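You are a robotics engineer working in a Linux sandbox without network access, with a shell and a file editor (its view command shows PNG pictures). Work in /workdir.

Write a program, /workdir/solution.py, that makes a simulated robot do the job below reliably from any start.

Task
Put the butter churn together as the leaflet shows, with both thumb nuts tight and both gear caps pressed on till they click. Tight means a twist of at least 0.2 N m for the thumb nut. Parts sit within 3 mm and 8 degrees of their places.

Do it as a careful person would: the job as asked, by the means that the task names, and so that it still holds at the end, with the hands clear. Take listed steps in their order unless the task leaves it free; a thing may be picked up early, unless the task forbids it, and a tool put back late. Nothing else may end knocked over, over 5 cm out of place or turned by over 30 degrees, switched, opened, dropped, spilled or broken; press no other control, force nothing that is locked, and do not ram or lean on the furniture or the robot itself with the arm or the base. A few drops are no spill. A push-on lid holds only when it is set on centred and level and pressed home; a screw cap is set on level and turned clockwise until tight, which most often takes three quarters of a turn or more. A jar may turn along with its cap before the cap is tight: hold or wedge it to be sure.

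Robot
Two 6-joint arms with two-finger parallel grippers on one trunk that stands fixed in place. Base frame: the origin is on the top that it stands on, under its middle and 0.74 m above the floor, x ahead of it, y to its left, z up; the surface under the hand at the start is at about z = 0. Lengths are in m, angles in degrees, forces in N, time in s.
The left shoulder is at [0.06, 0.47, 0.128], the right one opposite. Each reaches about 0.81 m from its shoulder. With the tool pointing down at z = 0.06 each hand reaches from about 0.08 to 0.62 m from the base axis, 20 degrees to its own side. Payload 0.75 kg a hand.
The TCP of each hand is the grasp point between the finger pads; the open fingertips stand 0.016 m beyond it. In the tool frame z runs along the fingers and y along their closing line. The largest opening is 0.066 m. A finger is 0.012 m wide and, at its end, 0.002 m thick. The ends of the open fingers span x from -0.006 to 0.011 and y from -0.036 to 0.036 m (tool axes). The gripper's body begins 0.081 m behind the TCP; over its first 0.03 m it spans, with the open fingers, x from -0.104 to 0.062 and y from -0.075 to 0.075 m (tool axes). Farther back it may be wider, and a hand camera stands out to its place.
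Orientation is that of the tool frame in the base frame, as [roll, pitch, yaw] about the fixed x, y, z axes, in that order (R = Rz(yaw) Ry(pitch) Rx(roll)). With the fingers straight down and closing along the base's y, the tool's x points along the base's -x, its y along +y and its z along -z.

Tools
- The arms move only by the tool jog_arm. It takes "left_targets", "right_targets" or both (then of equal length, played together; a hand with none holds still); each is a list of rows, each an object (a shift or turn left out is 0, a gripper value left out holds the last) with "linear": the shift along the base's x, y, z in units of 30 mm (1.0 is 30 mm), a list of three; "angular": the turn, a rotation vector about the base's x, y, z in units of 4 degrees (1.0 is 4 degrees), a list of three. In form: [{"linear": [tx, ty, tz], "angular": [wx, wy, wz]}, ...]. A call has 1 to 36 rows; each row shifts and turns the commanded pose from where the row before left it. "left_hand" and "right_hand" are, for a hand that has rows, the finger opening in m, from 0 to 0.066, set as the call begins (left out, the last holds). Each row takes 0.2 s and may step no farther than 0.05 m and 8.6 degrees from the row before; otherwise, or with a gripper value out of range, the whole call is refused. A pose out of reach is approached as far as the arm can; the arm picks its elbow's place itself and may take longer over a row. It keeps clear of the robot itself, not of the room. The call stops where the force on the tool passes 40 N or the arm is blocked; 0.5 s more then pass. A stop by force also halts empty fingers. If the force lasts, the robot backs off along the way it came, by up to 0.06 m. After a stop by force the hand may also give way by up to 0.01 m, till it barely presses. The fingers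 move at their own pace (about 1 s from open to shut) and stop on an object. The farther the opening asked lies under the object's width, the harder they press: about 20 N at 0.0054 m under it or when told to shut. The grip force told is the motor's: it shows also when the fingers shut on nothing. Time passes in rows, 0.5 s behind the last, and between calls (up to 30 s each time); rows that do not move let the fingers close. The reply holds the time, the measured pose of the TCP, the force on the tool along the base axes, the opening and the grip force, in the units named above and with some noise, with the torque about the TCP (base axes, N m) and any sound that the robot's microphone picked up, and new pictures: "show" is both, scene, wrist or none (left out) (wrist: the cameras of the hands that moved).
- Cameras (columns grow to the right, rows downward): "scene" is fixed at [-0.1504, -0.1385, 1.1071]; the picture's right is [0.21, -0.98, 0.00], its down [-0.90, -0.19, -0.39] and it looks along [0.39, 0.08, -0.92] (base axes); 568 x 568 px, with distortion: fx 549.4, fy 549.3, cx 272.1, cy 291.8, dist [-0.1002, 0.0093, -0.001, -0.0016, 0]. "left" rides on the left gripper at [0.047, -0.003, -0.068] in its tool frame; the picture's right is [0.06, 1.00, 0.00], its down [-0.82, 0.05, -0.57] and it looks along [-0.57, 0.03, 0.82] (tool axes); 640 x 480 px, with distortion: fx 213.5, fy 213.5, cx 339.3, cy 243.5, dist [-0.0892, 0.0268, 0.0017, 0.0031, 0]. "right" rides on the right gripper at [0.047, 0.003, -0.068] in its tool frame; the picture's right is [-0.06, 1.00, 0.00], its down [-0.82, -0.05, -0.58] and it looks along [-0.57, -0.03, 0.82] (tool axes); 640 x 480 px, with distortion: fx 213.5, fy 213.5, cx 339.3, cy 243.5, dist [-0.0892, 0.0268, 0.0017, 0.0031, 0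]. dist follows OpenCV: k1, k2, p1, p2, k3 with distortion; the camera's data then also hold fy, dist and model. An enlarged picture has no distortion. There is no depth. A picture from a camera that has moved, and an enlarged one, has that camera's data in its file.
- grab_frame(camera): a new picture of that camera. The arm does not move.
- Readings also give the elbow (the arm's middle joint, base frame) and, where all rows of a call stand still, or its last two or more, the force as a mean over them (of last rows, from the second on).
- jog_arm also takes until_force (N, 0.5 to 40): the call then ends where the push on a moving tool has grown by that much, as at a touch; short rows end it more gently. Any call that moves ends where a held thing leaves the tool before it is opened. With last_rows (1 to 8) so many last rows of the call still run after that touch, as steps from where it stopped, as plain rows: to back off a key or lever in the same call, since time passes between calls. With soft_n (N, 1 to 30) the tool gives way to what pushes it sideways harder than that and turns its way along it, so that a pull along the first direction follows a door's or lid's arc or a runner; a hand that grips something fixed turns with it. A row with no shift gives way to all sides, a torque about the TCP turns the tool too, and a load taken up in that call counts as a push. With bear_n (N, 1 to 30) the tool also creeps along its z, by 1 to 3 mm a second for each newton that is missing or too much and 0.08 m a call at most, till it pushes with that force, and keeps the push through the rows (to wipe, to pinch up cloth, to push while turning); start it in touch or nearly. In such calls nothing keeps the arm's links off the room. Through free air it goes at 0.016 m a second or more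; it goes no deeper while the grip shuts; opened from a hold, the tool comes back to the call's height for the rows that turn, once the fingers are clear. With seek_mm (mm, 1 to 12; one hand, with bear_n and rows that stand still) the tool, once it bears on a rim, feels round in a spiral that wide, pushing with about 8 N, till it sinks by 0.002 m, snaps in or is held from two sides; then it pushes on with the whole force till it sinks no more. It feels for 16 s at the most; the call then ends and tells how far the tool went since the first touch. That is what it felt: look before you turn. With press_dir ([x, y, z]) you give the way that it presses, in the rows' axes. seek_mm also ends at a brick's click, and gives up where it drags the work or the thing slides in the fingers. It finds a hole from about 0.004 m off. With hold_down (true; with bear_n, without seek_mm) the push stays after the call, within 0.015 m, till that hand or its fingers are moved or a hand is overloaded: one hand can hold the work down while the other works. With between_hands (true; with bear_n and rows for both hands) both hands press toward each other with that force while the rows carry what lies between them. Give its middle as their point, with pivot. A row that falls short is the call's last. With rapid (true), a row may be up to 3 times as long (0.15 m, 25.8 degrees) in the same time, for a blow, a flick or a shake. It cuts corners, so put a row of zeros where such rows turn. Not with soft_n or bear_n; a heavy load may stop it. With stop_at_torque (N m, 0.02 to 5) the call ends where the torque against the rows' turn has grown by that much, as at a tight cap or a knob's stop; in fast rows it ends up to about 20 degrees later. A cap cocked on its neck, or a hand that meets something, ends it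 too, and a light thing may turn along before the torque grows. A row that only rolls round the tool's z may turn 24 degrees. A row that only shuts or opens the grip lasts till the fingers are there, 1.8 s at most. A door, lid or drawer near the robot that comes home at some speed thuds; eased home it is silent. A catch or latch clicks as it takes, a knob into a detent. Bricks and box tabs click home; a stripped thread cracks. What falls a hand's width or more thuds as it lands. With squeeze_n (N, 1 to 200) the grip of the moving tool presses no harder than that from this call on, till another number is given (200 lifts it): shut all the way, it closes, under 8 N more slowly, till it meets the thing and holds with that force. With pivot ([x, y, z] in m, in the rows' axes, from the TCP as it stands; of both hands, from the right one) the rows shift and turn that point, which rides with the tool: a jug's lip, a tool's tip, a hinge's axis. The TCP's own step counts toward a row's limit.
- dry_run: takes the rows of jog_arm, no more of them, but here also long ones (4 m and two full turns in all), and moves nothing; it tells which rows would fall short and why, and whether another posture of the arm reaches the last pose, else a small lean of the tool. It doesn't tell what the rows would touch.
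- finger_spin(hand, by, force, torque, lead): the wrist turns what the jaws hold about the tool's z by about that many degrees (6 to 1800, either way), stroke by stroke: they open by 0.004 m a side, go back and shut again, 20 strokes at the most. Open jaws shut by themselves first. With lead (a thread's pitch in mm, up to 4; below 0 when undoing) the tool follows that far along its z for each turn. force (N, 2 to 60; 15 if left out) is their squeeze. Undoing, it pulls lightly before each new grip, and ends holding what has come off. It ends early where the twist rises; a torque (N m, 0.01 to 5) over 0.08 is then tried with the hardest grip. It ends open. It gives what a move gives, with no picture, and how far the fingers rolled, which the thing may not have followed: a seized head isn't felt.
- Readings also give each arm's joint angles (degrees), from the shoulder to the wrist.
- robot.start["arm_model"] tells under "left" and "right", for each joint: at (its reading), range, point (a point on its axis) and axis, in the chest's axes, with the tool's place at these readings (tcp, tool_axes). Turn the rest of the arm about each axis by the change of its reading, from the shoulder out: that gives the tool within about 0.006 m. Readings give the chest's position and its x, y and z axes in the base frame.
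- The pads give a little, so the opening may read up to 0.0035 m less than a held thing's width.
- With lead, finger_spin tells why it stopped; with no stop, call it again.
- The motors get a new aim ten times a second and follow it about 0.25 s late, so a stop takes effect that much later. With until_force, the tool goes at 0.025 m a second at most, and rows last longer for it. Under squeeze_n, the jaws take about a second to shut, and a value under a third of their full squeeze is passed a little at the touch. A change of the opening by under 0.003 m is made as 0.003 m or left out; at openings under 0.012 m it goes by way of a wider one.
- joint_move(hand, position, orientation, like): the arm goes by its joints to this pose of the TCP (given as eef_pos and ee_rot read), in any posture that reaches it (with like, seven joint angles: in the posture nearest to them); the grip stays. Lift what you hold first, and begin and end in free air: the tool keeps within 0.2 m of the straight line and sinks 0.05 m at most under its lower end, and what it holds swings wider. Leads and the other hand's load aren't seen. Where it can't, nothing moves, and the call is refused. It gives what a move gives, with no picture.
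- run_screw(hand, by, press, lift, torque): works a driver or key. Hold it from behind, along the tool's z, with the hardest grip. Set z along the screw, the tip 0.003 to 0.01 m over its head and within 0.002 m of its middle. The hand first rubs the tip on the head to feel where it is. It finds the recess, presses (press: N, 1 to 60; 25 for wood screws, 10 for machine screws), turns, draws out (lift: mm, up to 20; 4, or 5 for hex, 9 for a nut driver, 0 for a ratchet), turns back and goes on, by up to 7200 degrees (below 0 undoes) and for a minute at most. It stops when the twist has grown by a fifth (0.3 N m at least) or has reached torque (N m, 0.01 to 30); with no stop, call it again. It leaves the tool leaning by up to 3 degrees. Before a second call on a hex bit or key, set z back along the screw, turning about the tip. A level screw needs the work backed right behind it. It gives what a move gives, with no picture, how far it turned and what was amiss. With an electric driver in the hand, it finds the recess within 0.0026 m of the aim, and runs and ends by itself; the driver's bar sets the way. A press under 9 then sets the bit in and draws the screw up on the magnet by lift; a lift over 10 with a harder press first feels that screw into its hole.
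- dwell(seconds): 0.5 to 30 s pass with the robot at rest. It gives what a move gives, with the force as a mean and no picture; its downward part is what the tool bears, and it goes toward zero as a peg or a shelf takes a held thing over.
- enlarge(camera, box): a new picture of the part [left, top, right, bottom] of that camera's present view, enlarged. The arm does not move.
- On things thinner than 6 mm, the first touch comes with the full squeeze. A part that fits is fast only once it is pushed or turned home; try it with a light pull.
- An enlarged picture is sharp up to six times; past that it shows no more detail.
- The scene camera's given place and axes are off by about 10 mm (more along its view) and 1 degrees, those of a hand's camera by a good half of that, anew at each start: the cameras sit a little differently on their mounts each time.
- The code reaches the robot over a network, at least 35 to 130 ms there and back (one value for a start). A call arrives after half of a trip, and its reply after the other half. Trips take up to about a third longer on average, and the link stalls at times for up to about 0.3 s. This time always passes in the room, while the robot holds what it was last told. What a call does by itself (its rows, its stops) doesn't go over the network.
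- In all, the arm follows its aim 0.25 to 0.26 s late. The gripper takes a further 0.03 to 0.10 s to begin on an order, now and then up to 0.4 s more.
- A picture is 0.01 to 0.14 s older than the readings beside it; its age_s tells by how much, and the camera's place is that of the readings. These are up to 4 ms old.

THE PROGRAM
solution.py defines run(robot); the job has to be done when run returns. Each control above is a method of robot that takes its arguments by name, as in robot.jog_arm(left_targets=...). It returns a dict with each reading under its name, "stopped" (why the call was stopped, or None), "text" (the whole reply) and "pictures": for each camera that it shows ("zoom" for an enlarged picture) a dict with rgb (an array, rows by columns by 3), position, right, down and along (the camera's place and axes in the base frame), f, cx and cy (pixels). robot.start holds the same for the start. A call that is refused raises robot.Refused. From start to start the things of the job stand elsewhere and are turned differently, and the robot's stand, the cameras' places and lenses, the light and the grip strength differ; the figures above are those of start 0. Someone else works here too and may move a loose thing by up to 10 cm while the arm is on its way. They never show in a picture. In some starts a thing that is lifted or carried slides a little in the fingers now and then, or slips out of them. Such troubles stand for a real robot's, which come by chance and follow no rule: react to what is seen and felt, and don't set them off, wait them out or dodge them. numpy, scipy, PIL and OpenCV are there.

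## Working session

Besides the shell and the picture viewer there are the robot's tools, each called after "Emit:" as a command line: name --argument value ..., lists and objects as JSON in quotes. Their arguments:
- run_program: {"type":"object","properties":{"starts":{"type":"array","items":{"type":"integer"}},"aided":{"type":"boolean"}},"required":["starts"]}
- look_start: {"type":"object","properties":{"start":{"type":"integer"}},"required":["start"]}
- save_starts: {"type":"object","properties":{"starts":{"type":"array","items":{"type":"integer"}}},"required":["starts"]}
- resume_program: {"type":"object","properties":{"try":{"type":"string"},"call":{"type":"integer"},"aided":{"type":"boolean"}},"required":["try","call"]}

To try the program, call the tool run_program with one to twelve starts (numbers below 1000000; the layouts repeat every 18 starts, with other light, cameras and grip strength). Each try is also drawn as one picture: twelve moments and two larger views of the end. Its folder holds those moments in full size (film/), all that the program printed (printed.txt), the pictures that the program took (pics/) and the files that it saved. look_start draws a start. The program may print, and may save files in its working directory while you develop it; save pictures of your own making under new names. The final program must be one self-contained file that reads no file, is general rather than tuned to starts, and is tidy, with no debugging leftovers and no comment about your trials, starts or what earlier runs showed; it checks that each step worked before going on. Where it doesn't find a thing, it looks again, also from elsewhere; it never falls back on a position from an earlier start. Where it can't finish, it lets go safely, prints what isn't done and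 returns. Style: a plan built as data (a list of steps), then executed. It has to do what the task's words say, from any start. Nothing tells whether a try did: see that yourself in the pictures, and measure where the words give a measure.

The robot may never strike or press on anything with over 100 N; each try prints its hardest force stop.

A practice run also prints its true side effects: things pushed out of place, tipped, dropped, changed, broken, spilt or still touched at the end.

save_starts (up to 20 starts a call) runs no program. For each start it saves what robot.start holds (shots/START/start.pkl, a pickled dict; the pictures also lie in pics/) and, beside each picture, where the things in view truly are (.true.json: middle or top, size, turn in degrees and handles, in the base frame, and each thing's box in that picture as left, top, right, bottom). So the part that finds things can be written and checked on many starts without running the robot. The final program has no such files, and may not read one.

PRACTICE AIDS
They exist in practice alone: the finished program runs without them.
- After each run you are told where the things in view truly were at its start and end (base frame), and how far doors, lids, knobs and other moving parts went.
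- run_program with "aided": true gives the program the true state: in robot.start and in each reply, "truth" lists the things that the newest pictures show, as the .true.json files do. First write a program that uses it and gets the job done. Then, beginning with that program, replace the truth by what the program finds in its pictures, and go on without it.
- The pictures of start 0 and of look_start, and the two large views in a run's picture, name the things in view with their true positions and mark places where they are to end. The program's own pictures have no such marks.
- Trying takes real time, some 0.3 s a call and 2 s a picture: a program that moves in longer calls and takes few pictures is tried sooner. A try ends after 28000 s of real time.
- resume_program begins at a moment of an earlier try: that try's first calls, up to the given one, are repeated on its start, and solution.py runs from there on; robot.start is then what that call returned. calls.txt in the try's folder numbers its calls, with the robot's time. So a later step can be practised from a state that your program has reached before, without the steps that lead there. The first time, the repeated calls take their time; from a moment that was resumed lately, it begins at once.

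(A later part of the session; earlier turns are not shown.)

```bash
cd /workdir && cat dev/base0.py tools/bundle.py tools/plot.py tools/mont.py; cat /tmp/kin2.py; cat solution.py
```

```text
import numpy as np, time, pickle, os
from scipy.spatial.transform import Rotation as Rot
def rv(v): return Rot.from_rotvec(v).as_matrix()
def logm(R): return Rot.from_matrix(R).as_rotvec()
def Rz(a): return rv([0,0,np.radians(a)])
def Ry(a): return rv([0,np.radians(a),0])
def Rx(a): return rv([np.radians(a),0,0])
DOWN=np.diag([-1.,1,-1])
LOG=[]
class Arm:
    def __init__(s,robot,name):
        s.r=robot; s.n=name; s.upd(robot.start); s.cp=s.p.copy(); s.cR=s.R.copy()
    def upd(s,r):
        s.last=r
        s.p=np.array(r[s.n+'_eef_pos']); s.R=Rot.from_euler('xyz',r[s.n+'_ee_rot'],degrees=True).as_matrix()
        s.q=np.array(r[s.n+'_joint angles']); s.F=np.array(r[s.n+'_wrist_force']); s.T=np.array(r[s.n+'_wrist_torque'])
    def jog(s,dp=(0,0,0),dr=(0,0,0),n=None,still=0,hand=None,step=0.03,**k):
        dp=np.array(dp,float); dr=np.array(dr,float)
        if n is None: n=int(max(1,np.ceil(np.linalg.norm(dp)/step),np.ceil(np.degrees(np.linalg.norm(dr))/6)))
        rows=[{"linear":list(dp/n/0.03),"angular":list(np.degrees(dr)/n/4)}]*n+[{"linear":[0,0,0]}]*still
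        a={s.n+'_targets':rows}
        if hand is not None: a[s.n+'_hand']=hand
        r=s.r.jog_arm(**a,**k); s.upd(r); s.cp=s.cp+dp; s.cR=rv(dr)@s.cR
        if r['stopped']: print('STOP',r['stopped'])
        return r
    def go(s,p,R=None,**k):
        R=s.cR if R is None else R
        return s.jog(np.array(p)-s.cp,logm(R@s.cR.T),**k)
    def cam(s):
        c=s.r.start['pictures'][s.n]; return c
    def px(s,pic,P):
        d=np.array(P)-pic['position']; x=d@pic['right']/(d@pic['along']); y=d@pic['down']/(d@pic['along'])
        r2=x*x+y*y; k=1+pic['dist'][0]*r2+pic['dist'][1]*r2*r2
        return np.array([x*k*pic['f']+pic['cx'],y*k*pic['f']+pic['cy']])
def truth(r,name):
    t=r['truth']; t=t['things'] if isinstance(t,dict) else t
    return [x for x in t if x['name']==name]
class Kin:
    def __init__(s,robot_start,name):
        m=robot_start['arm_model'][name]; ix=[0,1,3,4,5,6]
        s.q0=np.radians(np.array(m['at'])[ix]); s.P=np.array(m['point'])[ix]+[0,0,0.128]
        s.A=np.array(m['axis'])[ix]; s.A/=np.linalg.norm(s.A,axis=1)[:,None]
        s.tcp=np.array(m['tcp'])+[0,0,0.128]; s.R0=Rot.from_matrix(np.array(m['tool_axes']).T).as_matrix()
    def fk(s,q):
        R=np.eye(3); t=np.zeros(3); P=[];A=[]
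        for i in range(6):
            P.append(R@s.P[i]+t); A.append(R@s.A[i])
            Ri=rv(s.A[i]*(q[i]-s.q0[i])); t=t+R@(s.P[i]-Ri@s.P[i]); R=R@Ri
        p=R@s.tcp+t; P=np.array(P);A=np.array(A)
        return p,R@s.R0,np.vstack([np.cross(A,p-P).T,A.T])
    def ik(s,p,R,q):
        q=q.copy()
        for _ in range(30):
            p1,R1,J=s.fk(q); e=np.r_[p-p1,logm(R@R1.T)]
            if np.abs(e).max()<1e-7: break
            q+=np.linalg.solve(J.T@J+1e-8*np.eye(6),J.T@e)
        return q
IX=[0,1,3,4,5,6]
exec(open('/workdir/tools/lib.py').read())
from scipy.spatial import cKDTree
def bundle(fn,P,free,groups,reaches=(8,5,4,3,3,2.5),prior=None,sig=1.0):
    """groups: list of dict(views,place[,screens])"""
    P=dict(P); P0=dict(P); prior=firmness(30,30,10,10) if prior is None else prior
    for reach in reaches:
      for rep in range(2):
        sh=fn(**P); alts=[fn(**{**P,k:P[k]+0.002}) for k in free]; n=len(free); G=len(groups)
        H=np.zeros((n+6*G,)*2); b=np.zeros(n+6*G); res=[]
        for gi,g in enumerate(groups):
            for v in g['views']:
                t=Trace(v,sh,g['place'],g.get('screens',()),limit=3000)
                if len(t.points)<3: continue
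                t.search(reach); gaps,trust,best=t.pulls(g['place'],reach*0.35); Jp=t.jacobian(g['place'])
                eye=apply(inverse(g['place']),v.eye); J=np.zeros((len(gaps),n+6*G)); J[:,n+6*gi:n+6*gi+6]=Jp
                for k,a in enumerate(alts):
                    pts=a.outline(eye)[0]; d,i=cKDTree(pts).query(t.points); J[:,k]=np.where(d<0.02,np.sum((pts[i]-t.points)*Jp[:,:3],1)/0.002,0)
                w=t.weight*trust/(reach*0.35)**2/4; H+=(J.T*w)@J; b+=(J.T*w)@gaps; res+=list(gaps[best>0.3]); g['score']=t.weight@best/t.weight.sum()
            s=slice(n+6*gi,n+6*gi+6); H[s,s]+=g.get('prior',prior)
            if 'anchor' in g: b[s]+=g.get('prior',prior)@difference(g['place'],g['anchor'])
        for k,key in enumerate(free): H[k,k]+=sig**-2; b[k]+=(P0[key]-P[key])*sig**-2*0.3
        x=np.linalg.solve(H,b)
        for k,key in enumerate(free): P[key]+=x[k]
        for gi,g in enumerate(groups): g['place']=moved(g['place'],x[n+6*gi:n+6*gi+6])
    sd=np.sqrt(np.diag(np.linalg.inv(H)))
    print(' '.join(f'{k}={P[k]:.2f}({sd[i]:.2f})' for i,k in enumerate(free)),'| rms %.2f'%np.std(res),'scores',np.array([g['score'] for g in groups]))
    return P
def init(D,idx,shape,place,reach=25,spins=(0,),prior=None):
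    views=[View(D[i]['pic']) for i in idx]; best=None; prior=firmness(10,10,4,5) if prior is None else prior
    for sp in spins:
        for s,p in slide(views[0],shape,place@turn(Z,sp),reach,keep=3):
            f=fit(views[:1],shape,p,prior,(14,10,7,4))
            if len(views)>1: f=fit(views,shape,f.place,prior,(14,10,7,4))
            if best is None or f.score>best.score: best=f
    return dict(views=views,place=best.place,idx=idx,start=place)
def show(groups,shape,size=(400,300),fitbox=True):
    out=[]
    for g in groups:
        for v in g['views']:
            im=draw(v,[(shape,g['place'])],k=2); px=Trace(v,shape,g['place']).pixels
            if len(px) and fitbox:
                lo,hi=px.min(0),px.max(0); h=min(max((hi-lo)[1],(hi-lo)[0]*0.75)*1.15+10,480); im=crop(im,lo+hi,h*2/0.75,h*2,size)
            else: im=cv2.resize(im,size,interpolation=cv2.INTER_AREA)
            out.append(im)
    return out
import numpy as np, cv2
def panel(series,w=600,h=220,title='',xs=None,dots=False):
    im=np.full((h,w,3),255,np.uint8); al=np.concatenate([np.ravel(s) for s in series]); lo,hi=np.nanmin(al),np.nanmax(al); hi+=1e-9
    cols=[(200,0,0),(0,0,220),(0,150,0),(0,150,200),(150,0,150),(90,90,90)]
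    if xs is None: xs=[np.arange(len(s)) for s in series]
    ax=np.concatenate(xs); x0,x1=ax.min(),ax.max()+1e-9
    if lo<0<hi: y=int(h-10-(0-lo)/(hi-lo)*(h-30)); cv2.line(im,(0,y),(w,y),(200,200,200))
    for j,(s,x) in enumerate(zip(series,xs)):
        P=np.c_[10+(np.array(x)-x0)/(x1-x0)*(w-20),h-10-(np.array(s)-lo)/(hi-lo)*(h-30)].astype(np.int32)
        if not dots: cv2.polylines(im,[P],False,cols[j%6],1,cv2.LINE_AA)
        for p in P: cv2.circle(im,tuple(map(int,p)),2 if dots else 1,cols[j%6],-1)
    cv2.putText(im,f'{title} y[{lo:.3g},{hi:.3g}] x[{x0:.3g},{x1:.3g}]',(5,14),0,0.45,(0,0,0),1,cv2.LINE_AA); cv2.rectangle(im,(0,0),(w-1,h-1),(0,0,0))
    return im
def grid(ps,cols,out):
    ps=list(ps)
    while len(ps)%cols: ps.append(np.zeros_like(ps[0]))
    cv2.imwrite(out,np.vstack([np.hstack(ps[i:i+cols]) for i in range(0,len(ps),cols)]))
import sys
from PIL import Image
out=sys.argv[1]; cols=int(sys.argv[2]); sc=float(sys.argv[3]); fs=sys.argv[4:]
ims=[Image.open(f).convert('RGB') for f in fs]
ims=[i.resize((int(i.width*sc),int(i.height*sc)),Image.LANCZOS) for i in ims]
w=max(i.width for i in ims); h=max(i.height for i in ims)
W=Image.new('RGB',(w*cols,h*((len(ims)+cols-1)//cols)))
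for j,i in enumerate(ims): W.paste(i,(w*(j%cols),h*(j//cols)))
W.save(out)
exec(open('/workdir/tools/lib.py').read())
import importlib.util; sys.path.insert(0,'dev'); import base0
from scipy.optimize import least_squares
res=pickle.load(open('/tmp/kinres.pkl','rb')); ps=[]
for key,r in res.items():
    K=base0.Kin(r['start'],key[1]); rows=r['rows']; prev=None; sg=np.zeros(6)
    for w in rows:
        w['qq']=K.ik(w['tool'][:3,3]/1e3,w['tool'][:3,:3],np.radians(w['q'][base0.IX])); w['mount']=inverse(w['tool'])@w['read']
        if prev is not None:
            d=w['qq']-prev; sg=np.where(np.abs(d)>np.radians(0.5),np.sign(d),sg)
        w['sg']=sg; prev=w['qq']; p,R,J=K.fk(w['qq'])
        com=p-R[:,2]*0.11; Jz=J[2]+np.cross(J[3:].T,com-p)[:,2]; w['g']=-Jz
        w['L']=np.linalg.cholesky(w['info']+1e-6*np.eye(6)).T
    def predict(x,w):
        q=w['qq']+np.radians(x[:6]+x[15:21]*w['sg']+x[21:27]*w['g']); p,R,_=K.fk(q)
        cam=moved(pose(p*1e3,R),x[6:12]*[1,1,1,.01745,.01745,.01745])@w['mount']
        return cam
    def resid(x,sd):
        B=r['B']@shift(x[12],x[13],0)@turn(Z,x[14]+1e-9)
        return np.r_[np.concatenate([w['L']@difference(w['place'],w['read']@inverse(predict(x,w))@B) for w in rows]),x/sd*3]
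    for name,bl,sag in (('offs',1e-4,1e-4),('sag',1e-4,10),('sag+bl',1,10)):
        sd=np.r_[[3]*6,[5]*3,[1]*3,.5,.5,.4,[bl]*6,[sag]*6]
        s=least_squares(resid,np.zeros(27),args=(sd,),loss='soft_l1',f_scale=3); x=s.x
        print(key,name,'rms %.2f'%np.sqrt(np.mean(s.fun[:-27]**2)),'off',x[:6],'mount',x[6:12],*(('bl',x[15:21]) if bl>.1 else ()),*(('sag',x[22:26]) if sag>1 else ()))
    e=s.fun[:-27].reshape(-1,6); ps.append(panel([np.linalg.norm(e,axis=1)],title=str(key),h=120))
    w=rows[0]; print('    true-read tool', difference(w['tool'],predict(x,w)@inverse(w['mount']))*[1,1,1,57.3,57.3,57.3], 'px-sd',np.sqrt(np.diag(np.linalg.inv(w['info']+1e-6*np.eye(6))))*[1,1,1,57.3,57.3,57.3])
grid(ps,2,'/tmp/p.png')
import numpy as np, time, pickle, os
from scipy.spatial.transform import Rotation as Rot
def rv(v): return Rot.from_rotvec(v).as_matrix()
def logm(R): return Rot.from_matrix(R).as_rotvec()
def Rz(a): return rv([0,0,np.radians(a)])
def Ry(a): return rv([0,np.radians(a),0])
def Rx(a): return rv([np.radians(a),0,0])
DOWN=np.diag([-1.,1,-1])
LOG=[]
class Arm:
    def __init__(s,robot,name):
        s.r=robot; s.n=name; s.upd(robot.start); s.cp=s.p.copy(); s.cR=s.R.copy()
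    def upd(s,r):
        s.last=r
        s.p=np.array(r[s.n+'_eef_pos']); s.R=Rot.from_euler('xyz',r[s.n+'_ee_rot'],degrees=True).as_matrix()
        s.q=np.array(r[s.n+'_joint angles']); s.F=np.array(r[s.n+'_wrist_force']); s.T=np.array(r[s.n+'_wrist_torque'])
    def jog(s,dp=(0,0,0),dr=(0,0,0),n=None,still=0,hand=None,step=0.03,**k):
        dp=np.array(dp,float); dr=np.array(dr,float)
        if n is None: n=int(max(1,np.ceil(np.linalg.norm(dp)/step),np.ceil(np.degrees(np.linalg.norm(dr))/6)))
        rows=[{"linear":list(dp/n/0.03),"angular":list(np.degrees(dr)/n/4)}]*n+[{"linear":[0,0,0]}]*still
        a={s.n+'_targets':rows}
        if hand is not None: a[s.n+'_hand']=hand
        r=s.r.jog_arm(**a,**k); s.upd(r); s.cp=s.cp+dp; s.cR=rv(dr)@s.cR
        if r['stopped']: print('STOP',r['stopped'])
        return r
    def go(s,p,R=None,**k):
        R=s.cR if R is None else R
        return s.jog(np.array(p)-s.cp,logm(R@s.cR.T),**k)
    def cam(s):
        c=s.r.start['pictures'][s.n]; return c
    def px(s,pic,P):
        d=np.array(P)-pic['position']; x=d@pic['right']/(d@pic['along']); y=d@pic['down']/(d@pic['along'])
        r2=x*x+y*y; k=1+pic['dist'][0]*r2+pic['dist'][1]*r2*r2
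        return np.array([x*k*pic['f']+pic['cx'],y*k*pic['f']+pic['cy']])
def truth(r,name):
    t=r['truth']; t=t['things'] if isinstance(t,dict) else t
    return [x for x in t if x['name']==name]
class Kin:
    def __init__(s,robot_start,name):
        m=robot_start['arm_model'][name]; ix=[0,1,3,4,5,6]
        s.q0=np.radians(np.array(m['at'])[ix]); s.P=np.array(m['point'])[ix]+[0,0,0.128]
        s.A=np.array(m['axis'])[ix]; s.A/=np.linalg.norm(s.A,axis=1)[:,None]
        s.tcp=np.array(m['tcp'])+[0,0,0.128]; s.R0=Rot.from_matrix(np.array(m['tool_axes']).T).as_matrix()
    def fk(s,q):
        R=np.eye(3); t=np.zeros(3); P=[];A=[]
        for i in range(6):
            P.append(R@s.P[i]+t); A.append(R@s.A[i])
            Ri=rv(s.A[i]*(q[i]-s.q0[i])); t=t+R@(s.P[i]-Ri@s.P[i]); R=R@Ri
        p=R@s.tcp+t; P=np.array(P);A=np.array(A)
        return p,R@s.R0,np.vstack([np.cross(A,p-P).T,A.T])
    def ik(s,p,R,q):
        q=q.copy()
        for _ in range(30):
            p1,R1,J=s.fk(q); e=np.r_[p-p1,logm(R@R1.T)]
            if np.abs(e).max()<1e-7: break
            q+=np.linalg.solve(J.T@J+1e-8*np.eye(6),J.T@e)
        return q
IX=[0,1,3,4,5,6]
def run(robot):
    A=[Arm(robot,'left'),Arm(robot,'right')]; K=[Kin(robot.start,a.n) for a in A]; out=[]
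    def both(ps,tag,still=1,**kw):
        d=[(np.array(p)-a.cp,logm(R@a.cR.T)) for a,(p,R) in zip(A,ps)]
        n=int(max(max(np.linalg.norm(x)/0.025,np.degrees(np.linalg.norm(r))/6) for x,r in d))+1
        arg={a.n+'_targets':[{"linear":list(x/n/0.03),"angular":list(np.degrees(r)/n/4)}]*n+[{"linear":[0,0,0]}]*still for a,(x,r) in zip(A,d)}
        r=robot.jog_arm(show='wrist',**arg,**kw)
        for a,(p,R) in zip(A,ps):
            a.upd(r); a.cp,a.cR=np.array(p),R
            out.append(dict(tag=tag,hand=a.n,pic=r['pictures'][a.n],p=a.p,R=a.R,q=a.q,F=a.F,opening=r[a.n+'_opening']))
    B=[np.array(truth(robot.start,n)[0]['centre']) if truth(robot.start,n) else None for n in ('dasher board','lid board')]
    B=[np.r_[b[:2],0] for b in B]
    home=[(b+[0.04,0,0.20],DOWN) for b in B]
    both(home,'pose',3)
    for o in (0.066,0.04,0.02,0.0):
        both(home,'open',6,left_hand=o,right_hand=o)
        for a in A:
            for box in ([180,130,500,370],[260,150,440,260]):
                out.append(dict(tag='finger',hand=a.n,pic=robot.enlarge(camera=a.n,box=box)['pictures']['zoom'],p=a.p,R=a.R,opening=a.last[a.n+'_opening']))
    both(home,'pose',4,left_hand=0.066,right_hand=0.066)
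    c0=[k.ik(a.cp,a.cR,np.radians(a.q[IX])) for a,k in zip(A,K)]
    for j in range(6):
        for s in (3,1,-1,-3,-1,1):
            both([k.fk(c+np.radians(s)*np.eye(6)[j]*(0.7 if j<3 else 1.5))[:2] for k,c in zip(K,c0)],f'j{j}')
    rng=np.random.default_rng(0); yaw=0
    for i in range(16):
        yaw=[-30,-60,-90,-45,0,30,60,90,45,0,0,0,0,0,0,0][i]
        off=rng.uniform(-1,1,3)*[0.07,0.06,0.03] if i<10 else np.array([[0.04,0.09,0],[0.04,-0.09,0],[-0.06,0,0],[0.08,0,0.05],[0.04,0,0.12],[0,0,-0.01]][i-10])
        both([(b+Rz(yaw)@[0.04,0,0.21]+off*[1,1,1],Rz(yaw)@Ry(rng.uniform(-8,8))@Rx(rng.uniform(-8,8))@DOWN) for b in B],'pose',2)
    pickle.dump(dict(out=out,start={k:v for k,v in robot.start.items() if k!='pictures'}),open('kin.pkl','wb'))
```

View /workdir/start0/pics/000_scene.png

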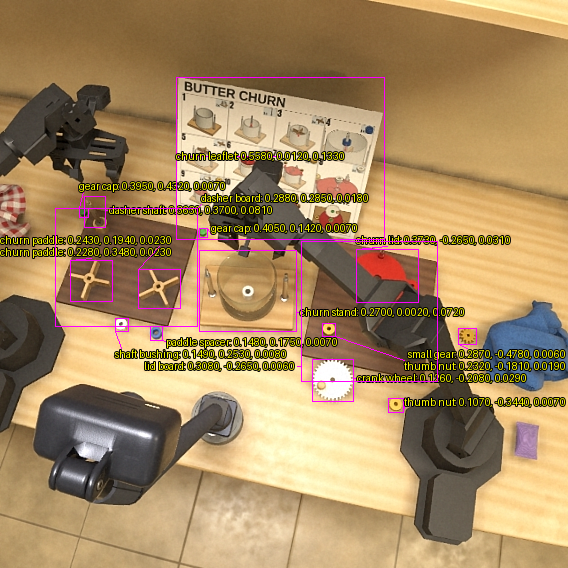

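View /workdir/start0/pics/000_right.png

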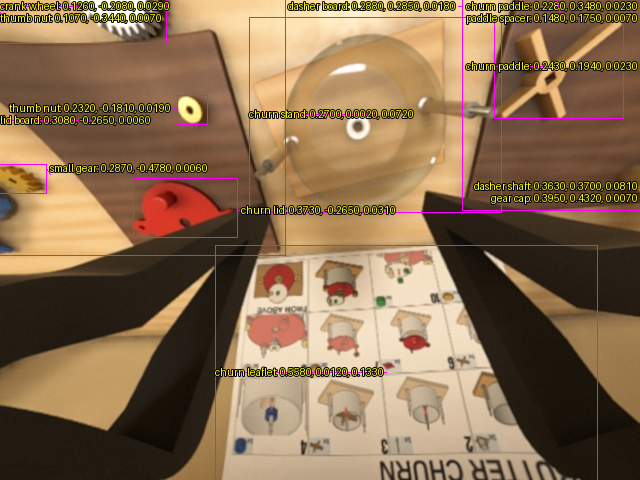

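```bash
cd /workdir && python3 tools/mont.py /tmp/m.png 6 0.55 $(for i in $(seq 0 17); do echo shots/$i/pics/000_scene.png; done); cat /tmp/kin1.py; python3 -c "
import pickle,json
s=pickle.load(open('shots/0/start.pkl','rb'))
print(s.keys()); print(s['arm_model']); print(s['text'])
print(json.load(open('shots/0/pics/000_scene.true.json')))
"
```

```text
exec(open('/workdir/tools/bundle.py').read())
def board(l=260,w=240,h=12,f=2): return Shape(4).prism([rectangle(l,w)],0,h,f)
res={}; ims=[]
for s in (0,8,12):
    K=pickle.load(open(f'runs/008_start{s}/kin.pkl','rb'))
    for hand,name,w in (('left','dasher board',240),('right','lid board',280)):
        t=[x for x in K['start']['truth'] if x['name']==name][0]; B=shift(t['centre'][0]*1e3,t['centre'][1]*1e3,0)@turn(Z,t['yaw']); sh=board(w=w); rows=[]
        for d in K['out']:
            if d['hand']!=hand or d['tag']=='finger': continue
            v=View(d['pic']); g=v.blurred(1.0); 
            best=None
            for sp in (-4,0,4):
                for sc,p in slide(v,sh,B@turn(Z,sp),30):
                    f=fit([v],sh,p,firmness(20,20,5,5),(14,10,7,4,3,2))
                    if best is None or f.score>best.score: best=f
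            true=B@inverse(best.place)@v.frame
            rows.append(dict(tag=d['tag'],read=v.frame,true=true,score=best.score,info=best.information,place=best.place,q=d['q'],tool=pose(d['p']*1e3,d['R']),F=d['F']))
            if s==0 and len(rows) in (1,45,49): ims.append(draw(v,[(sh,best.place)]))
        res[s,hand]=dict(rows=rows,start=K['start'],B=B)
        print(s,hand,np.array([r['score'] for r in rows[::4]]))
pickle.dump(res,open('/tmp/kinres.pkl','wb')); grid(ims,3,'/tmp/p.png')
dict_keys(['stopped', 'text', 'clock', 'left_eef_pos', 'left_ee_rot', 'left_wrist_force', 'left_wrist_torque', 'left_opening', 'left_grip_force', 'left_joint angles', 'left_elbow', 'right_eef_pos', 'right_ee_rot', 'right_wrist_force', 'right_wrist_torque', 'right_opening', 'right_grip_force', 'right_joint angles', 'right_elbow', 'chest position', 'chest axes', 'pictures', 'arm_model'])
{'left': {'at': [30.55, -4.17, 0.0, 87.51, 0.0, 97.91, 30.44], 'range': [[-175.0, 175.0], [-104.0, 70.0], [0.0, 0.0], [2.0, 178.0], [-175.0, 175.0], [-105.0, 126.0], [-175.0, 175.0]], 'point': [[0.06, 0.47, -0.048], [0.06, 0.47, 0.0], [0.06, 0.47, 0.0], [0.0924, 0.4509, 0.3036], [0.2634, 0.3499, 0.3268], [0.349, 0.2994, 0.3384], [0.347, 0.3006, 0.2336]], 'axis': [[0.0, 0.0, -1.0], [0.5083, 0.8612, 0.0], [0.0, 0.0, 0.0], [0.5083, 0.8612, 0.0], [-0.8554, 0.5049, -0.1159], [0.5083, 0.8612, 0.0], [0.0188, -0.011, 0.9998]], 'slides': [False, False, False, False, False, False, False], 'tcp': [0.3453, 0.3016, 0.1387], 'tool_axes': [[-0.9998, 0.0011, 0.018], [0.0013, 0.9999, 0.011], [-0.018, 0.011, -0.9998]]}, 'right': {'at': [63.24, 35.64, 0.0, 37.0, 0.11, 108.69, 62.71], 'range': [[-175.0, 175.0], [-104.0, 70.0], [0.0, 0.0], [2.0, 178.0], [-175.0, 175.0], [-105.0, 126.0], [-175.0, 175.0]], 'point': [[0.06, -0.47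, -0.048], [0.06, -0.47, 0.0], [0.06, -0.47, 0.0], [0.1605, -0.2707, 0.2091], [0.2464, -0.1003, 0.2688], [0.2894, -0.015, 0.2987], [0.2882, -0.0171, 0.194]], 'axis': [[0.0, 0.0, 1.0], [-0.8929, 0.4503, 0.0], [0.0, 0.0, 0.0], [-0.8929, 0.4503, 0.0], [0.4297, 0.8522, 0.2984], [-0.8932, 0.4498, 0.0018], [-0.0121, -0.0199, -0.9997]], 'slides': [False, False, False, False, False, False, False], 'tcp': [0.2871, -0.019, 0.099], 'tool_axes': [[-0.9999, -0.0089, 0.0114], [-0.0092, 0.9998, -0.0198], [-0.0113, -0.0199, -0.9997]]}}
clock: 0.0
left_eef_pos: [0.3452, 0.3017, 0.2666]
left_ee_rot: [179.4, -1.0, -180.0]
left_wrist_force: [0.8, 0.1, 0.3]
left_wrist_torque: [0.0, 0.01, 0.02]
left_opening: 0.066
left_grip_force: 0.2
left_joint angles: [30.6, -4.2, 0.0, 87.5, 0.0, 97.9, 30.4]
left_elbow: [0.092, 0.451, 0.4319]
right_eef_pos: [0.2871, -0.019, 0.2268]
right_ee_rot: [-178.9, -0.7, -179.5]
right_wrist_force: [-1.0, 0.0, 0.6]
right_wrist_torque: [-0.03, -0.01, -0.01]
right_opening: 0.066
right_grip_force: 0.1
right_joint angles: [63.2, 35.6, 0.0, 37.0, 0.1, 108.7, 62.7]
right_elbow: [0.161, -0.2709, 0.3372]
chest position: [-0.0001, 0.0002, 0.1279]
chest axes: [[1.0, 0.0004, 0.0], [-0.0004, 1.0, 0.0], [0.0, 0.0, 1.0]]
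{'time_s': 0.0, 'things': [{'name': 'churn stand', 'centre': [0.27, 0.002, 0.072], 'size': [0.2, 0.14, 0.144], 'yaw': -81.0, 'tilt': 0, 'foot_top_z': [0.0, 0.144], 'box': [199, 250, 296, 331]}, {'name': 'dasher shaft', 'centre': [0.363, 0.37, 0.081], 'size': [0.021, 0.021, 0.13], 'yaw': -90.0, 'tilt': 0, 'foot_top_z': [0.016, 0.146], 'box': [84, 196, 105, 227]}, {'name': 'churn paddle', 'centre': [0.228, 0.348, 0.023], 'size': [0.092, 0.092, 0.022], 'yaw': -90.0, 'tilt': 0, 'foot_top_z': [0.012, 0.034], 'box': [70, 260, 112, 301]}, {'name': 'churn paddle', 'centre': [0.243, 0.194, 0.023], 'size': [0.092, 0.092, 0.022], 'yaw': -140.0, 'tilt': 0, 'foot_top_z': [0.012, 0.034], 'box': [138, 269, 180, 308]}, {'name': 'paddle spacer', 'centre': [0.148, 0.175, 0.007], 'size': [0.024, 0.023, 0.014], 'yaw': 23.0, 'tilt': 0, 'foot_top_z': [0.0, 0.014], 'box': [150, 326, 162, 340]}, {'name': 'churn lid', 'centre': [0.373, -0.265, 0.031], 'size': [0.183, 0.126, 0.038], 'yaw': -90.0, 'tilt': 0, 'foot_top_z': [0.012, 0.05], 'box': [356, 249, 418, 302]}, {'name': 'shaft bushing', 'centre': [0.149, 0.253, 0.008], 'size': [0.025, 0.025, 0.016], 'yaw': -172.0, 'tilt': 0, 'foot_top_z': [0.0, 0.016], 'box': [115, 318, 128, 331]}, {'name': 'small gear', 'centre': [0.287, -0.478, 0.006], 'size': [0.034, 0.034, 0.012], 'yaw': -156.0, 'tilt': 0, 'foot_top_z': [0.0, 0.012], 'box': [458, 328, 476, 344]}, {'name': 'crank wheel', 'centre': [0.126, -0.208, 0.029], 'size': [0.084, 0.084, 0.046], 'yaw': 130.0, 'tilt': 9, 'foot_top_z': [-0.003, 0.061], 'box': [312, 359, 353, 401]}, {'name': 'gear cap', 'centre': [0.405, 0.142, 0.007], 'size': [0.017, 0.017, 0.014], 'yaw': -63.0, 'tilt': 0, 'foot_top_z': [0.0, 0.014], 'box': [199, 228, 207, 237]}, {'name': 'thumb nut', 'centre': [0.107, -0.344, 0.007],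 'size': [0.027, 0.026, 0.014], 'yaw': 23.0, 'tilt': 0, 'foot_top_z': [0.0, 0.014], 'box': [388, 398, 403, 412]}, {'name': 'gear cap', 'centre': [0.395, 0.432, 0.007], 'size': [0.017, 0.017, 0.014], 'yaw': 152.0, 'tilt': 0, 'foot_top_z': [0.0, 0.014], 'box': [79, 208, 88, 217]}, {'name': 'thumb nut', 'centre': [0.232, -0.181, 0.019], 'size': [0.027, 0.026, 0.014], 'yaw': -153.0, 'tilt': 0, 'foot_top_z': [0.012, 0.026], 'box': [322, 323, 335, 336]}, {'name': 'dasher board', 'centre': [0.288, 0.285, 0.018], 'size': [0.26, 0.24, 0.036], 'yaw': -90.0, 'tilt': 0, 'foot_top_z': [0.0, 0.036], 'box': [55, 208, 197, 326]}, {'name': 'churn leaflet', 'centre': [0.558, 0.012, 0.133], 'size': [0.42, 0.193, 0.265], 'yaw': -90.0, 'tilt': 0, 'foot_top_z': [0.0, 0.265], 'box': [176, 77, 384, 239]}, {'name': 'lid board', 'centre': [0.308, -0.265, 0.006], 'size': [0.26, 0.28, 0.012], 'yaw': -90.0, 'tilt': 0, 'foot_top_z': [0.0, 0.012], 'box': [301, 241, 437, 381]}]}
```

View /tmp/m.png

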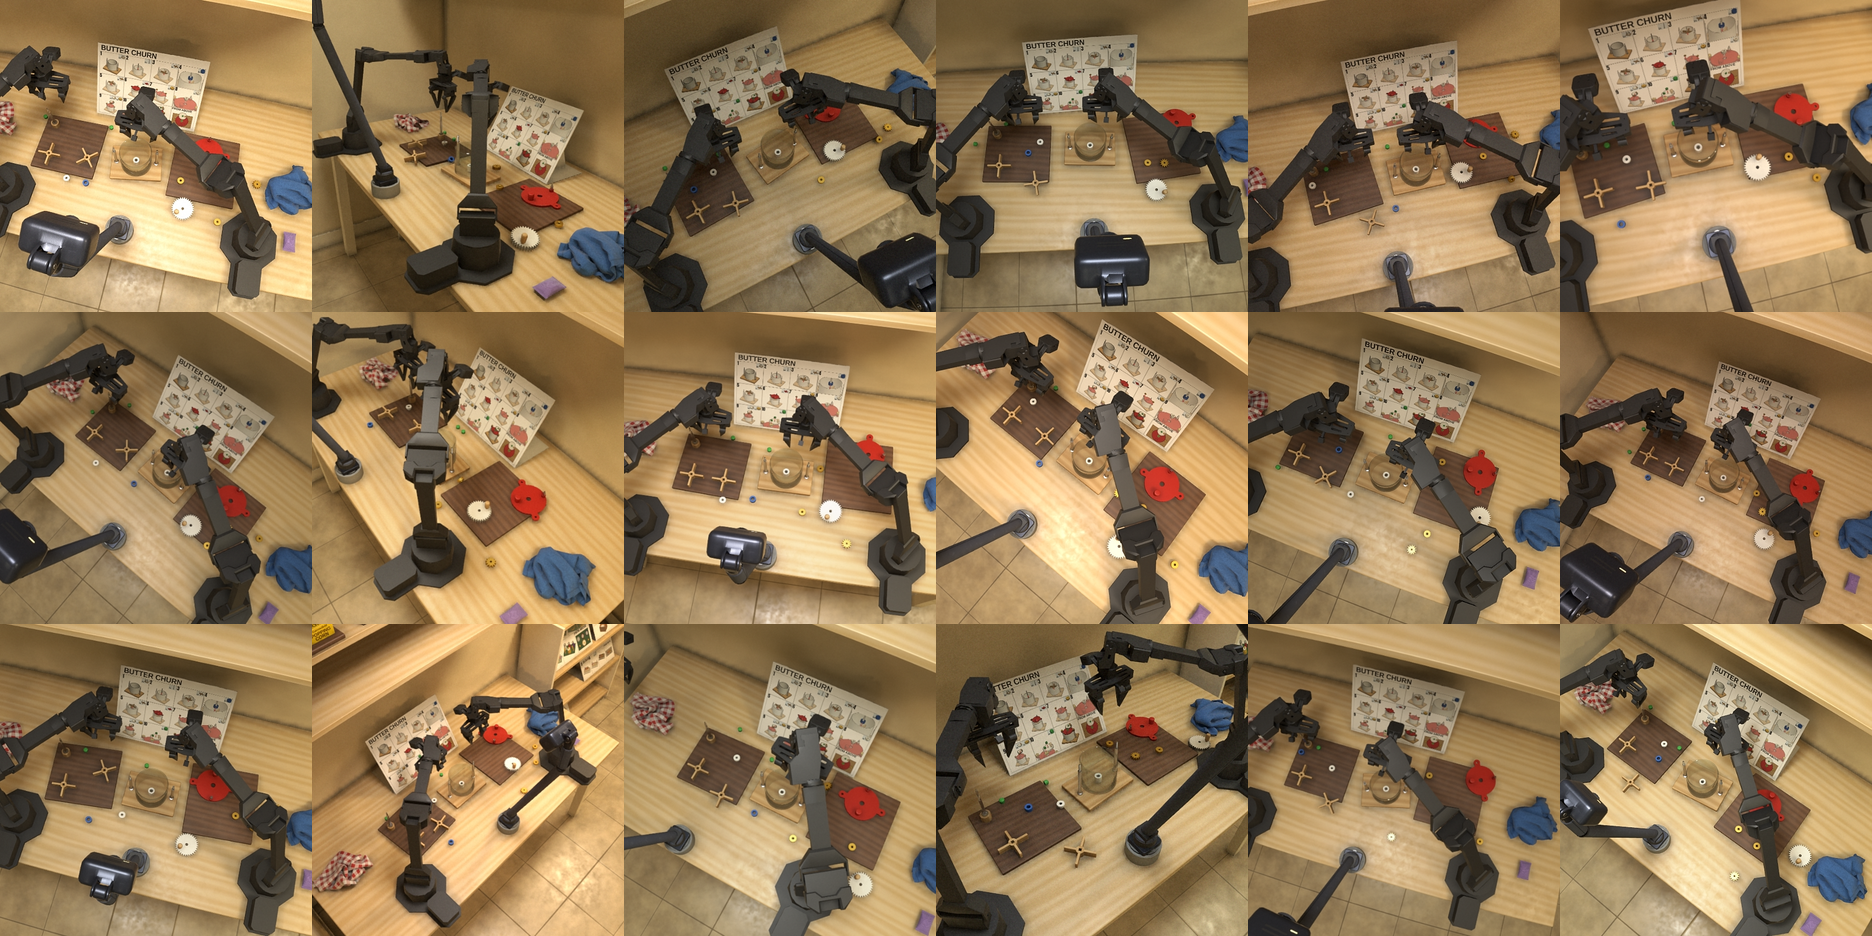

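```bash
cd /workdir && cat > /tmp/reach.py <<'E'
import pickle,json,glob,numpy as np
for s in range(18):
    T={}
    for f in glob.glob(f'shots/{s}/pics/*.true.json'):
        for t in json.load(open(f))['things']: T[t['name'],tuple(t['centre'])]=t
    st=pickle.load(open(f'shots/{s}/start.pkl','rb'))
    L=np.array(st['arm_model']['left']['point'][1])*1e3; R=np.array(st['arm_model']['right']['point'][1])*1e3
    S=[t for t in T.values() if t['name']=='churn stand'][0]; c=np.array(S['centre'][:2])*1e3
    out=f"{s:2d} stand {c} yaw {S['yaw']} L{np.linalg.norm(c-L[:2]):.0f} R{np.linalg.norm(c-R[:2]):.0f} z{S['foot_top_z'][0]} chest{st['chest position']} | "
    for t in sorted(T.values(),key=lambda t:t['name']):
        if t['name'] in ('churn stand','dasher board','lid board') or 'size' not in t: continue
        p=np.array(t['centre'][:2])*1e3
        if t['name']=='churn leaflet': out+=f"leaf{p-c} y{t['yaw']:.0f} "; continue
        out+=f"{t['name'].split()[-1][:4]}:L{np.linalg.norm(p-L[:2]):.0f}/R{np.linalg.norm(p-R[:2]):.0f}"+(f"/S{np.linalg.norm(p-c):.0f}" if np.linalg.norm(p-c)<175 else '')+' '
    print(out)
print(st['pictures']['left'].keys(), {k:v for k,v in st['pictures']['left'].items() if k!='rgb'})
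E
python3 /tmp/reach.py
```

```text
 0 stand [270.   2.] yaw -81.0 L513 R517 z0.0 chest[-0.0001, 0.0002, 0.1279] | leaf[288.  10.] y-90 lid:L799/R374 padd:L208/R835 padd:L331/R689 whee:L681/R270 shaf:L319/R893 cap:L476/R703 cap:L337/R962 spac:L308/R651 bush:L235/R728 gear:L975/R227 nut:L815/R134 nut:L673/R336 
 1 stand [325. -51.] yaw -86.0 L585 R496 z0.0 chest[-0.0001, 0.0001, 0.1278] | leaf[296.  -8.] y-92 lid:L882/R383 padd:L278/R798 padd:L327/R663 whee:L974/R160 shaf:L384/R865 cap:L424/R961 cap:L441/R837 spac:L462/R624/S145 bush:L396/R787 gear:L654/R571/S126 nut:L740/R379/S165 nut:L1000/R300 
 2 stand [325. -52.] yaw -80.0 L585 R495 z0.0 chest[-0.0001, -0.0001, 0.128] | leaf[301.  35.] y-91 lid:L865/R395 padd:L260/R792 padd:L344/R658 whee:L744/R285 shaf:L357/R864 cap:L490/R720 cap:L428/R922 spac:L337/R803 bush:L415/R731 gear:L985/R177 nut:L630/R336 nut:L917/R151 
 3 stand [332.  -2.] yaw -94.0 L545 R541 z0.0 chest[0.0001, -0.0002, 0.128] | leaf[273.  18.] y-88 lid:L910/R380 padd:L242/R848 padd:L294/R694 whee:L719/R242 shaf:L362/R906 cap:L420/R901 cap:L316/R981 spac:L347/R757 bush:L411/R730 gear:L781/R265 nut:L718/R317 nut:L933/R244 
 4 stand [ 318. -140.] yaw -90.0 L662 R419 z0.0 chest[-0.0001, 0.0001, 0.1281] | leaf[308. -25.] y-90 lid:L957/R367 padd:L342/R701 padd:L428/R537 whee:L805/R270/S171 shaf:L415/R782 cap:L445/R741 cap:L656/R565/S153 spac:L526/R455/S157 bush:L365/R771 gear:L1093/R341 nut:L969/R150 nut:L914/R266 
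 5 stand [295.   0.] yaw -90.0 L525 R525 z0.0 chest[-0.0001, -0.0, 0.128] | leaf[277.  16.] y-88 lid:L854/R326 padd:L217/R811 padd:L342/R652 whee:L653/R332 shaf:L314/R881 cap:L363/R811 cap:L534/R627/S119 spac:L201/R749 bush:L350/R737 gear:L929/R193 nut:L821/R139 nut:L758/R248 
 6 stand [324.  -6.] yaw -94.0 L544 R534 z0.0 chest[-0.0, 0.0002, 0.1279] | leaf[273.   8.] y-90 lid:L813/R392 padd:L250/R847 padd:L371/R701 whee:L691/R310 shaf:L367/R911 cap:L295/R953 cap:L446/R906 spac:L422/R567/S139 bush:L247/R735 gear:L827/R280 nut:L778/R220 nut:L956/R286 
 7 stand [ 313. -148.] yaw -91.0 L668 R410 z0.0 chest[-0.0001, 0.0, 0.128] | leaf[305.  13.] y-90 lid:L1041/R398 padd:L349/R703 padd:L511/R582 whee:L926/R225 shaf:L433/R775 cap:L687/R581 cap:L658/R606 spac:L305/R675 bush:L427/R720 gear:L1076/R185 nut:L789/R320/S129 nut:L798/R197 
 8 stand [318. -40.] yaw -90.0 L572 R501 z0.0 chest[-0.0001, -0.0, 0.128] | leaf[290.  29.] y-91 lid:L902/R404 padd:L256/R810 padd:L345/R687 whee:L703/R283 shaf:L367/R869 cap:L480/R769 cap:L560/R624/S129 spac:L425/R559/S158 bush:L316/R662 gear:L759/R183 nut:L705/R429/S135 nut:L600/R372/S159 
 9 stand [318. -40.] yaw -90.0 L572 R501 z0.0 chest[-0.0001, -0.0002, 0.128] | leaf[303.  18.] y-87 lid:L845/R405 padd:L278/R798 padd:L397/R659 whee:L783/R188 shaf:L384/R865 cap:L468/R832 cap:L441/R883 spac:L397/R588 bush:L367/R806 gear:L703/R365/S153 nut:L981/R166 nut:L800/R307 
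10 stand [313. -45.] yaw -92.0 L574 R495 z0.0 chest[0.0001, -0.0002, 0.128] | leaf[319.  10.] y-89 lid:L934/R404 padd:L277/R799 padd:L347/R661 whee:L921/R229 shaf:L384/R864 cap:L627/R624/S166 cap:L179/R847 spac:L421/R697 bush:L437/R546/S149 gear:L695/R248 nut:L793/R451 nut:L736/R235 
11 stand [315. -40.] yaw -92.0 L570 R500 z0.0 chest[0.0001, -0.0, 0.1281] | leaf[312. -22.] y-90 lid:L917/R378 padd:L278/R798 padd:L369/R678 whee:L764/R207 shaf:L384/R865 cap:L340/R927 cap:L217/R890 spac:L249/R741 bush:L485/R497/S122 gear:L737/R300 nut:L969/R204 nut:L709/R379/S151 
12 stand [268.  10.] yaw -90.0 L505 R523 z0.0 chest[0.0001, -0.0, 0.1279] | leaf[300.  -8.] y-91 lid:L742/R392 padd:L204/R823 padd:L364/R718 whee:L634/R312 shaf:L303/R890 cap:L359/R836 cap:L522/R613/S117 spac:L264/R683 bush:L388/R574/S137 gear:L979/R267 nut:L870/R189 nut:L809/R249 
13 stand [290.   3.] yaw -90.0 L521 R526 z0.0 chest[-0.0, 0.0001, 0.128] | leaf[294.  34.] y-90 lid:L889/R355 padd:L208/R831 padd:L295/R705 whee:L751/R248 shaf:L313/R900 cap:L576/R603/S127 cap:L371/R905 spac:L236/R713 bush:L420/R672/S148 gear:L662/R278 nut:L836/R128 nut:L921/R141 
14 stand [ 318. -240.] yaw -90.0 L755 R346 z0.0 chest[0.0, -0.0001, 0.128] | leaf[285.   0.] y-90 lid:L1050/R366 padd:L433/R591 padd:L539/R448 whee:L1098/R181 shaf:L490/R671 cap:L610/R666 cap:L713/R496/S151 spac:L670/R324/S121 bush:L580/R544 gear:L922/R378/S174 nut:L1034/R211 nut:L830/R179/S167 
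15 stand [274. -56.] yaw -85.0 L568 R466 z0.0 chest[-0.0001, 0.0, 0.128] | leaf[301.   4.] y-91 lid:L916/R356 padd:L246/R772 padd:L327/R616 whee:L979/R152 shaf:L341/R830 cap:L403/R780 cap:L507/R635/S171 spac:L381/R701 bush:L423/R603/S154 gear:L745/R326 nut:L824/R246 nut:L756/R427 
16 stand [303. -47.] yaw -77.0 L571 R488 z0.0 chest[0.0001, -0.0001, 0.1279] | leaf[318.  16.] y-90 lid:L969/R395 padd:L263/R804 padd:L333/R645 whee:L859/R210 shaf:L371/R866 cap:L391/R827 cap:L447/R903 spac:L328/R872 bush:L385/R719 gear:L594/R356 nut:L949/R143 nut:L759/R440 
17 stand [278.   0.] yaw -81.0 L518 R518 z0.0 chest[0.0001, -0.0001, 0.128] | leaf[284.  -6.] y-90 lid:L769/R371 padd:L208/R835 padd:L245/R703 whee:L951/R211 shaf:L319/R893 cap:L378/R950 cap:L413/R704 spac:L328/R706 bush:L354/R749 gear:L777/R163 nut:L705/R295 nut:L792/R214 
dict_keys(['position', 'right', 'down', 'along', 'f', 'cx', 'cy', 'fy', 'dist', 'model', 'age_s', 'rgb']) {'position': array([0.2386, 0.304 , 0.3868]), 'right': array([-0.0579,  0.9983,  0.0112]), 'down': array([0.8239, 0.0414, 0.5653]), 'along': array([ 0.5638,  0.042 , -0.8248]), 'f': 213.5, 'cx': 339.3, 'cy': 243.5, 'fy': 213.5, 'dist': array([-0.0892,  0.0268,  0.0017,  0.0031,  0.    ]), 'model': 'radial', 'age_s': 0.024}
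```

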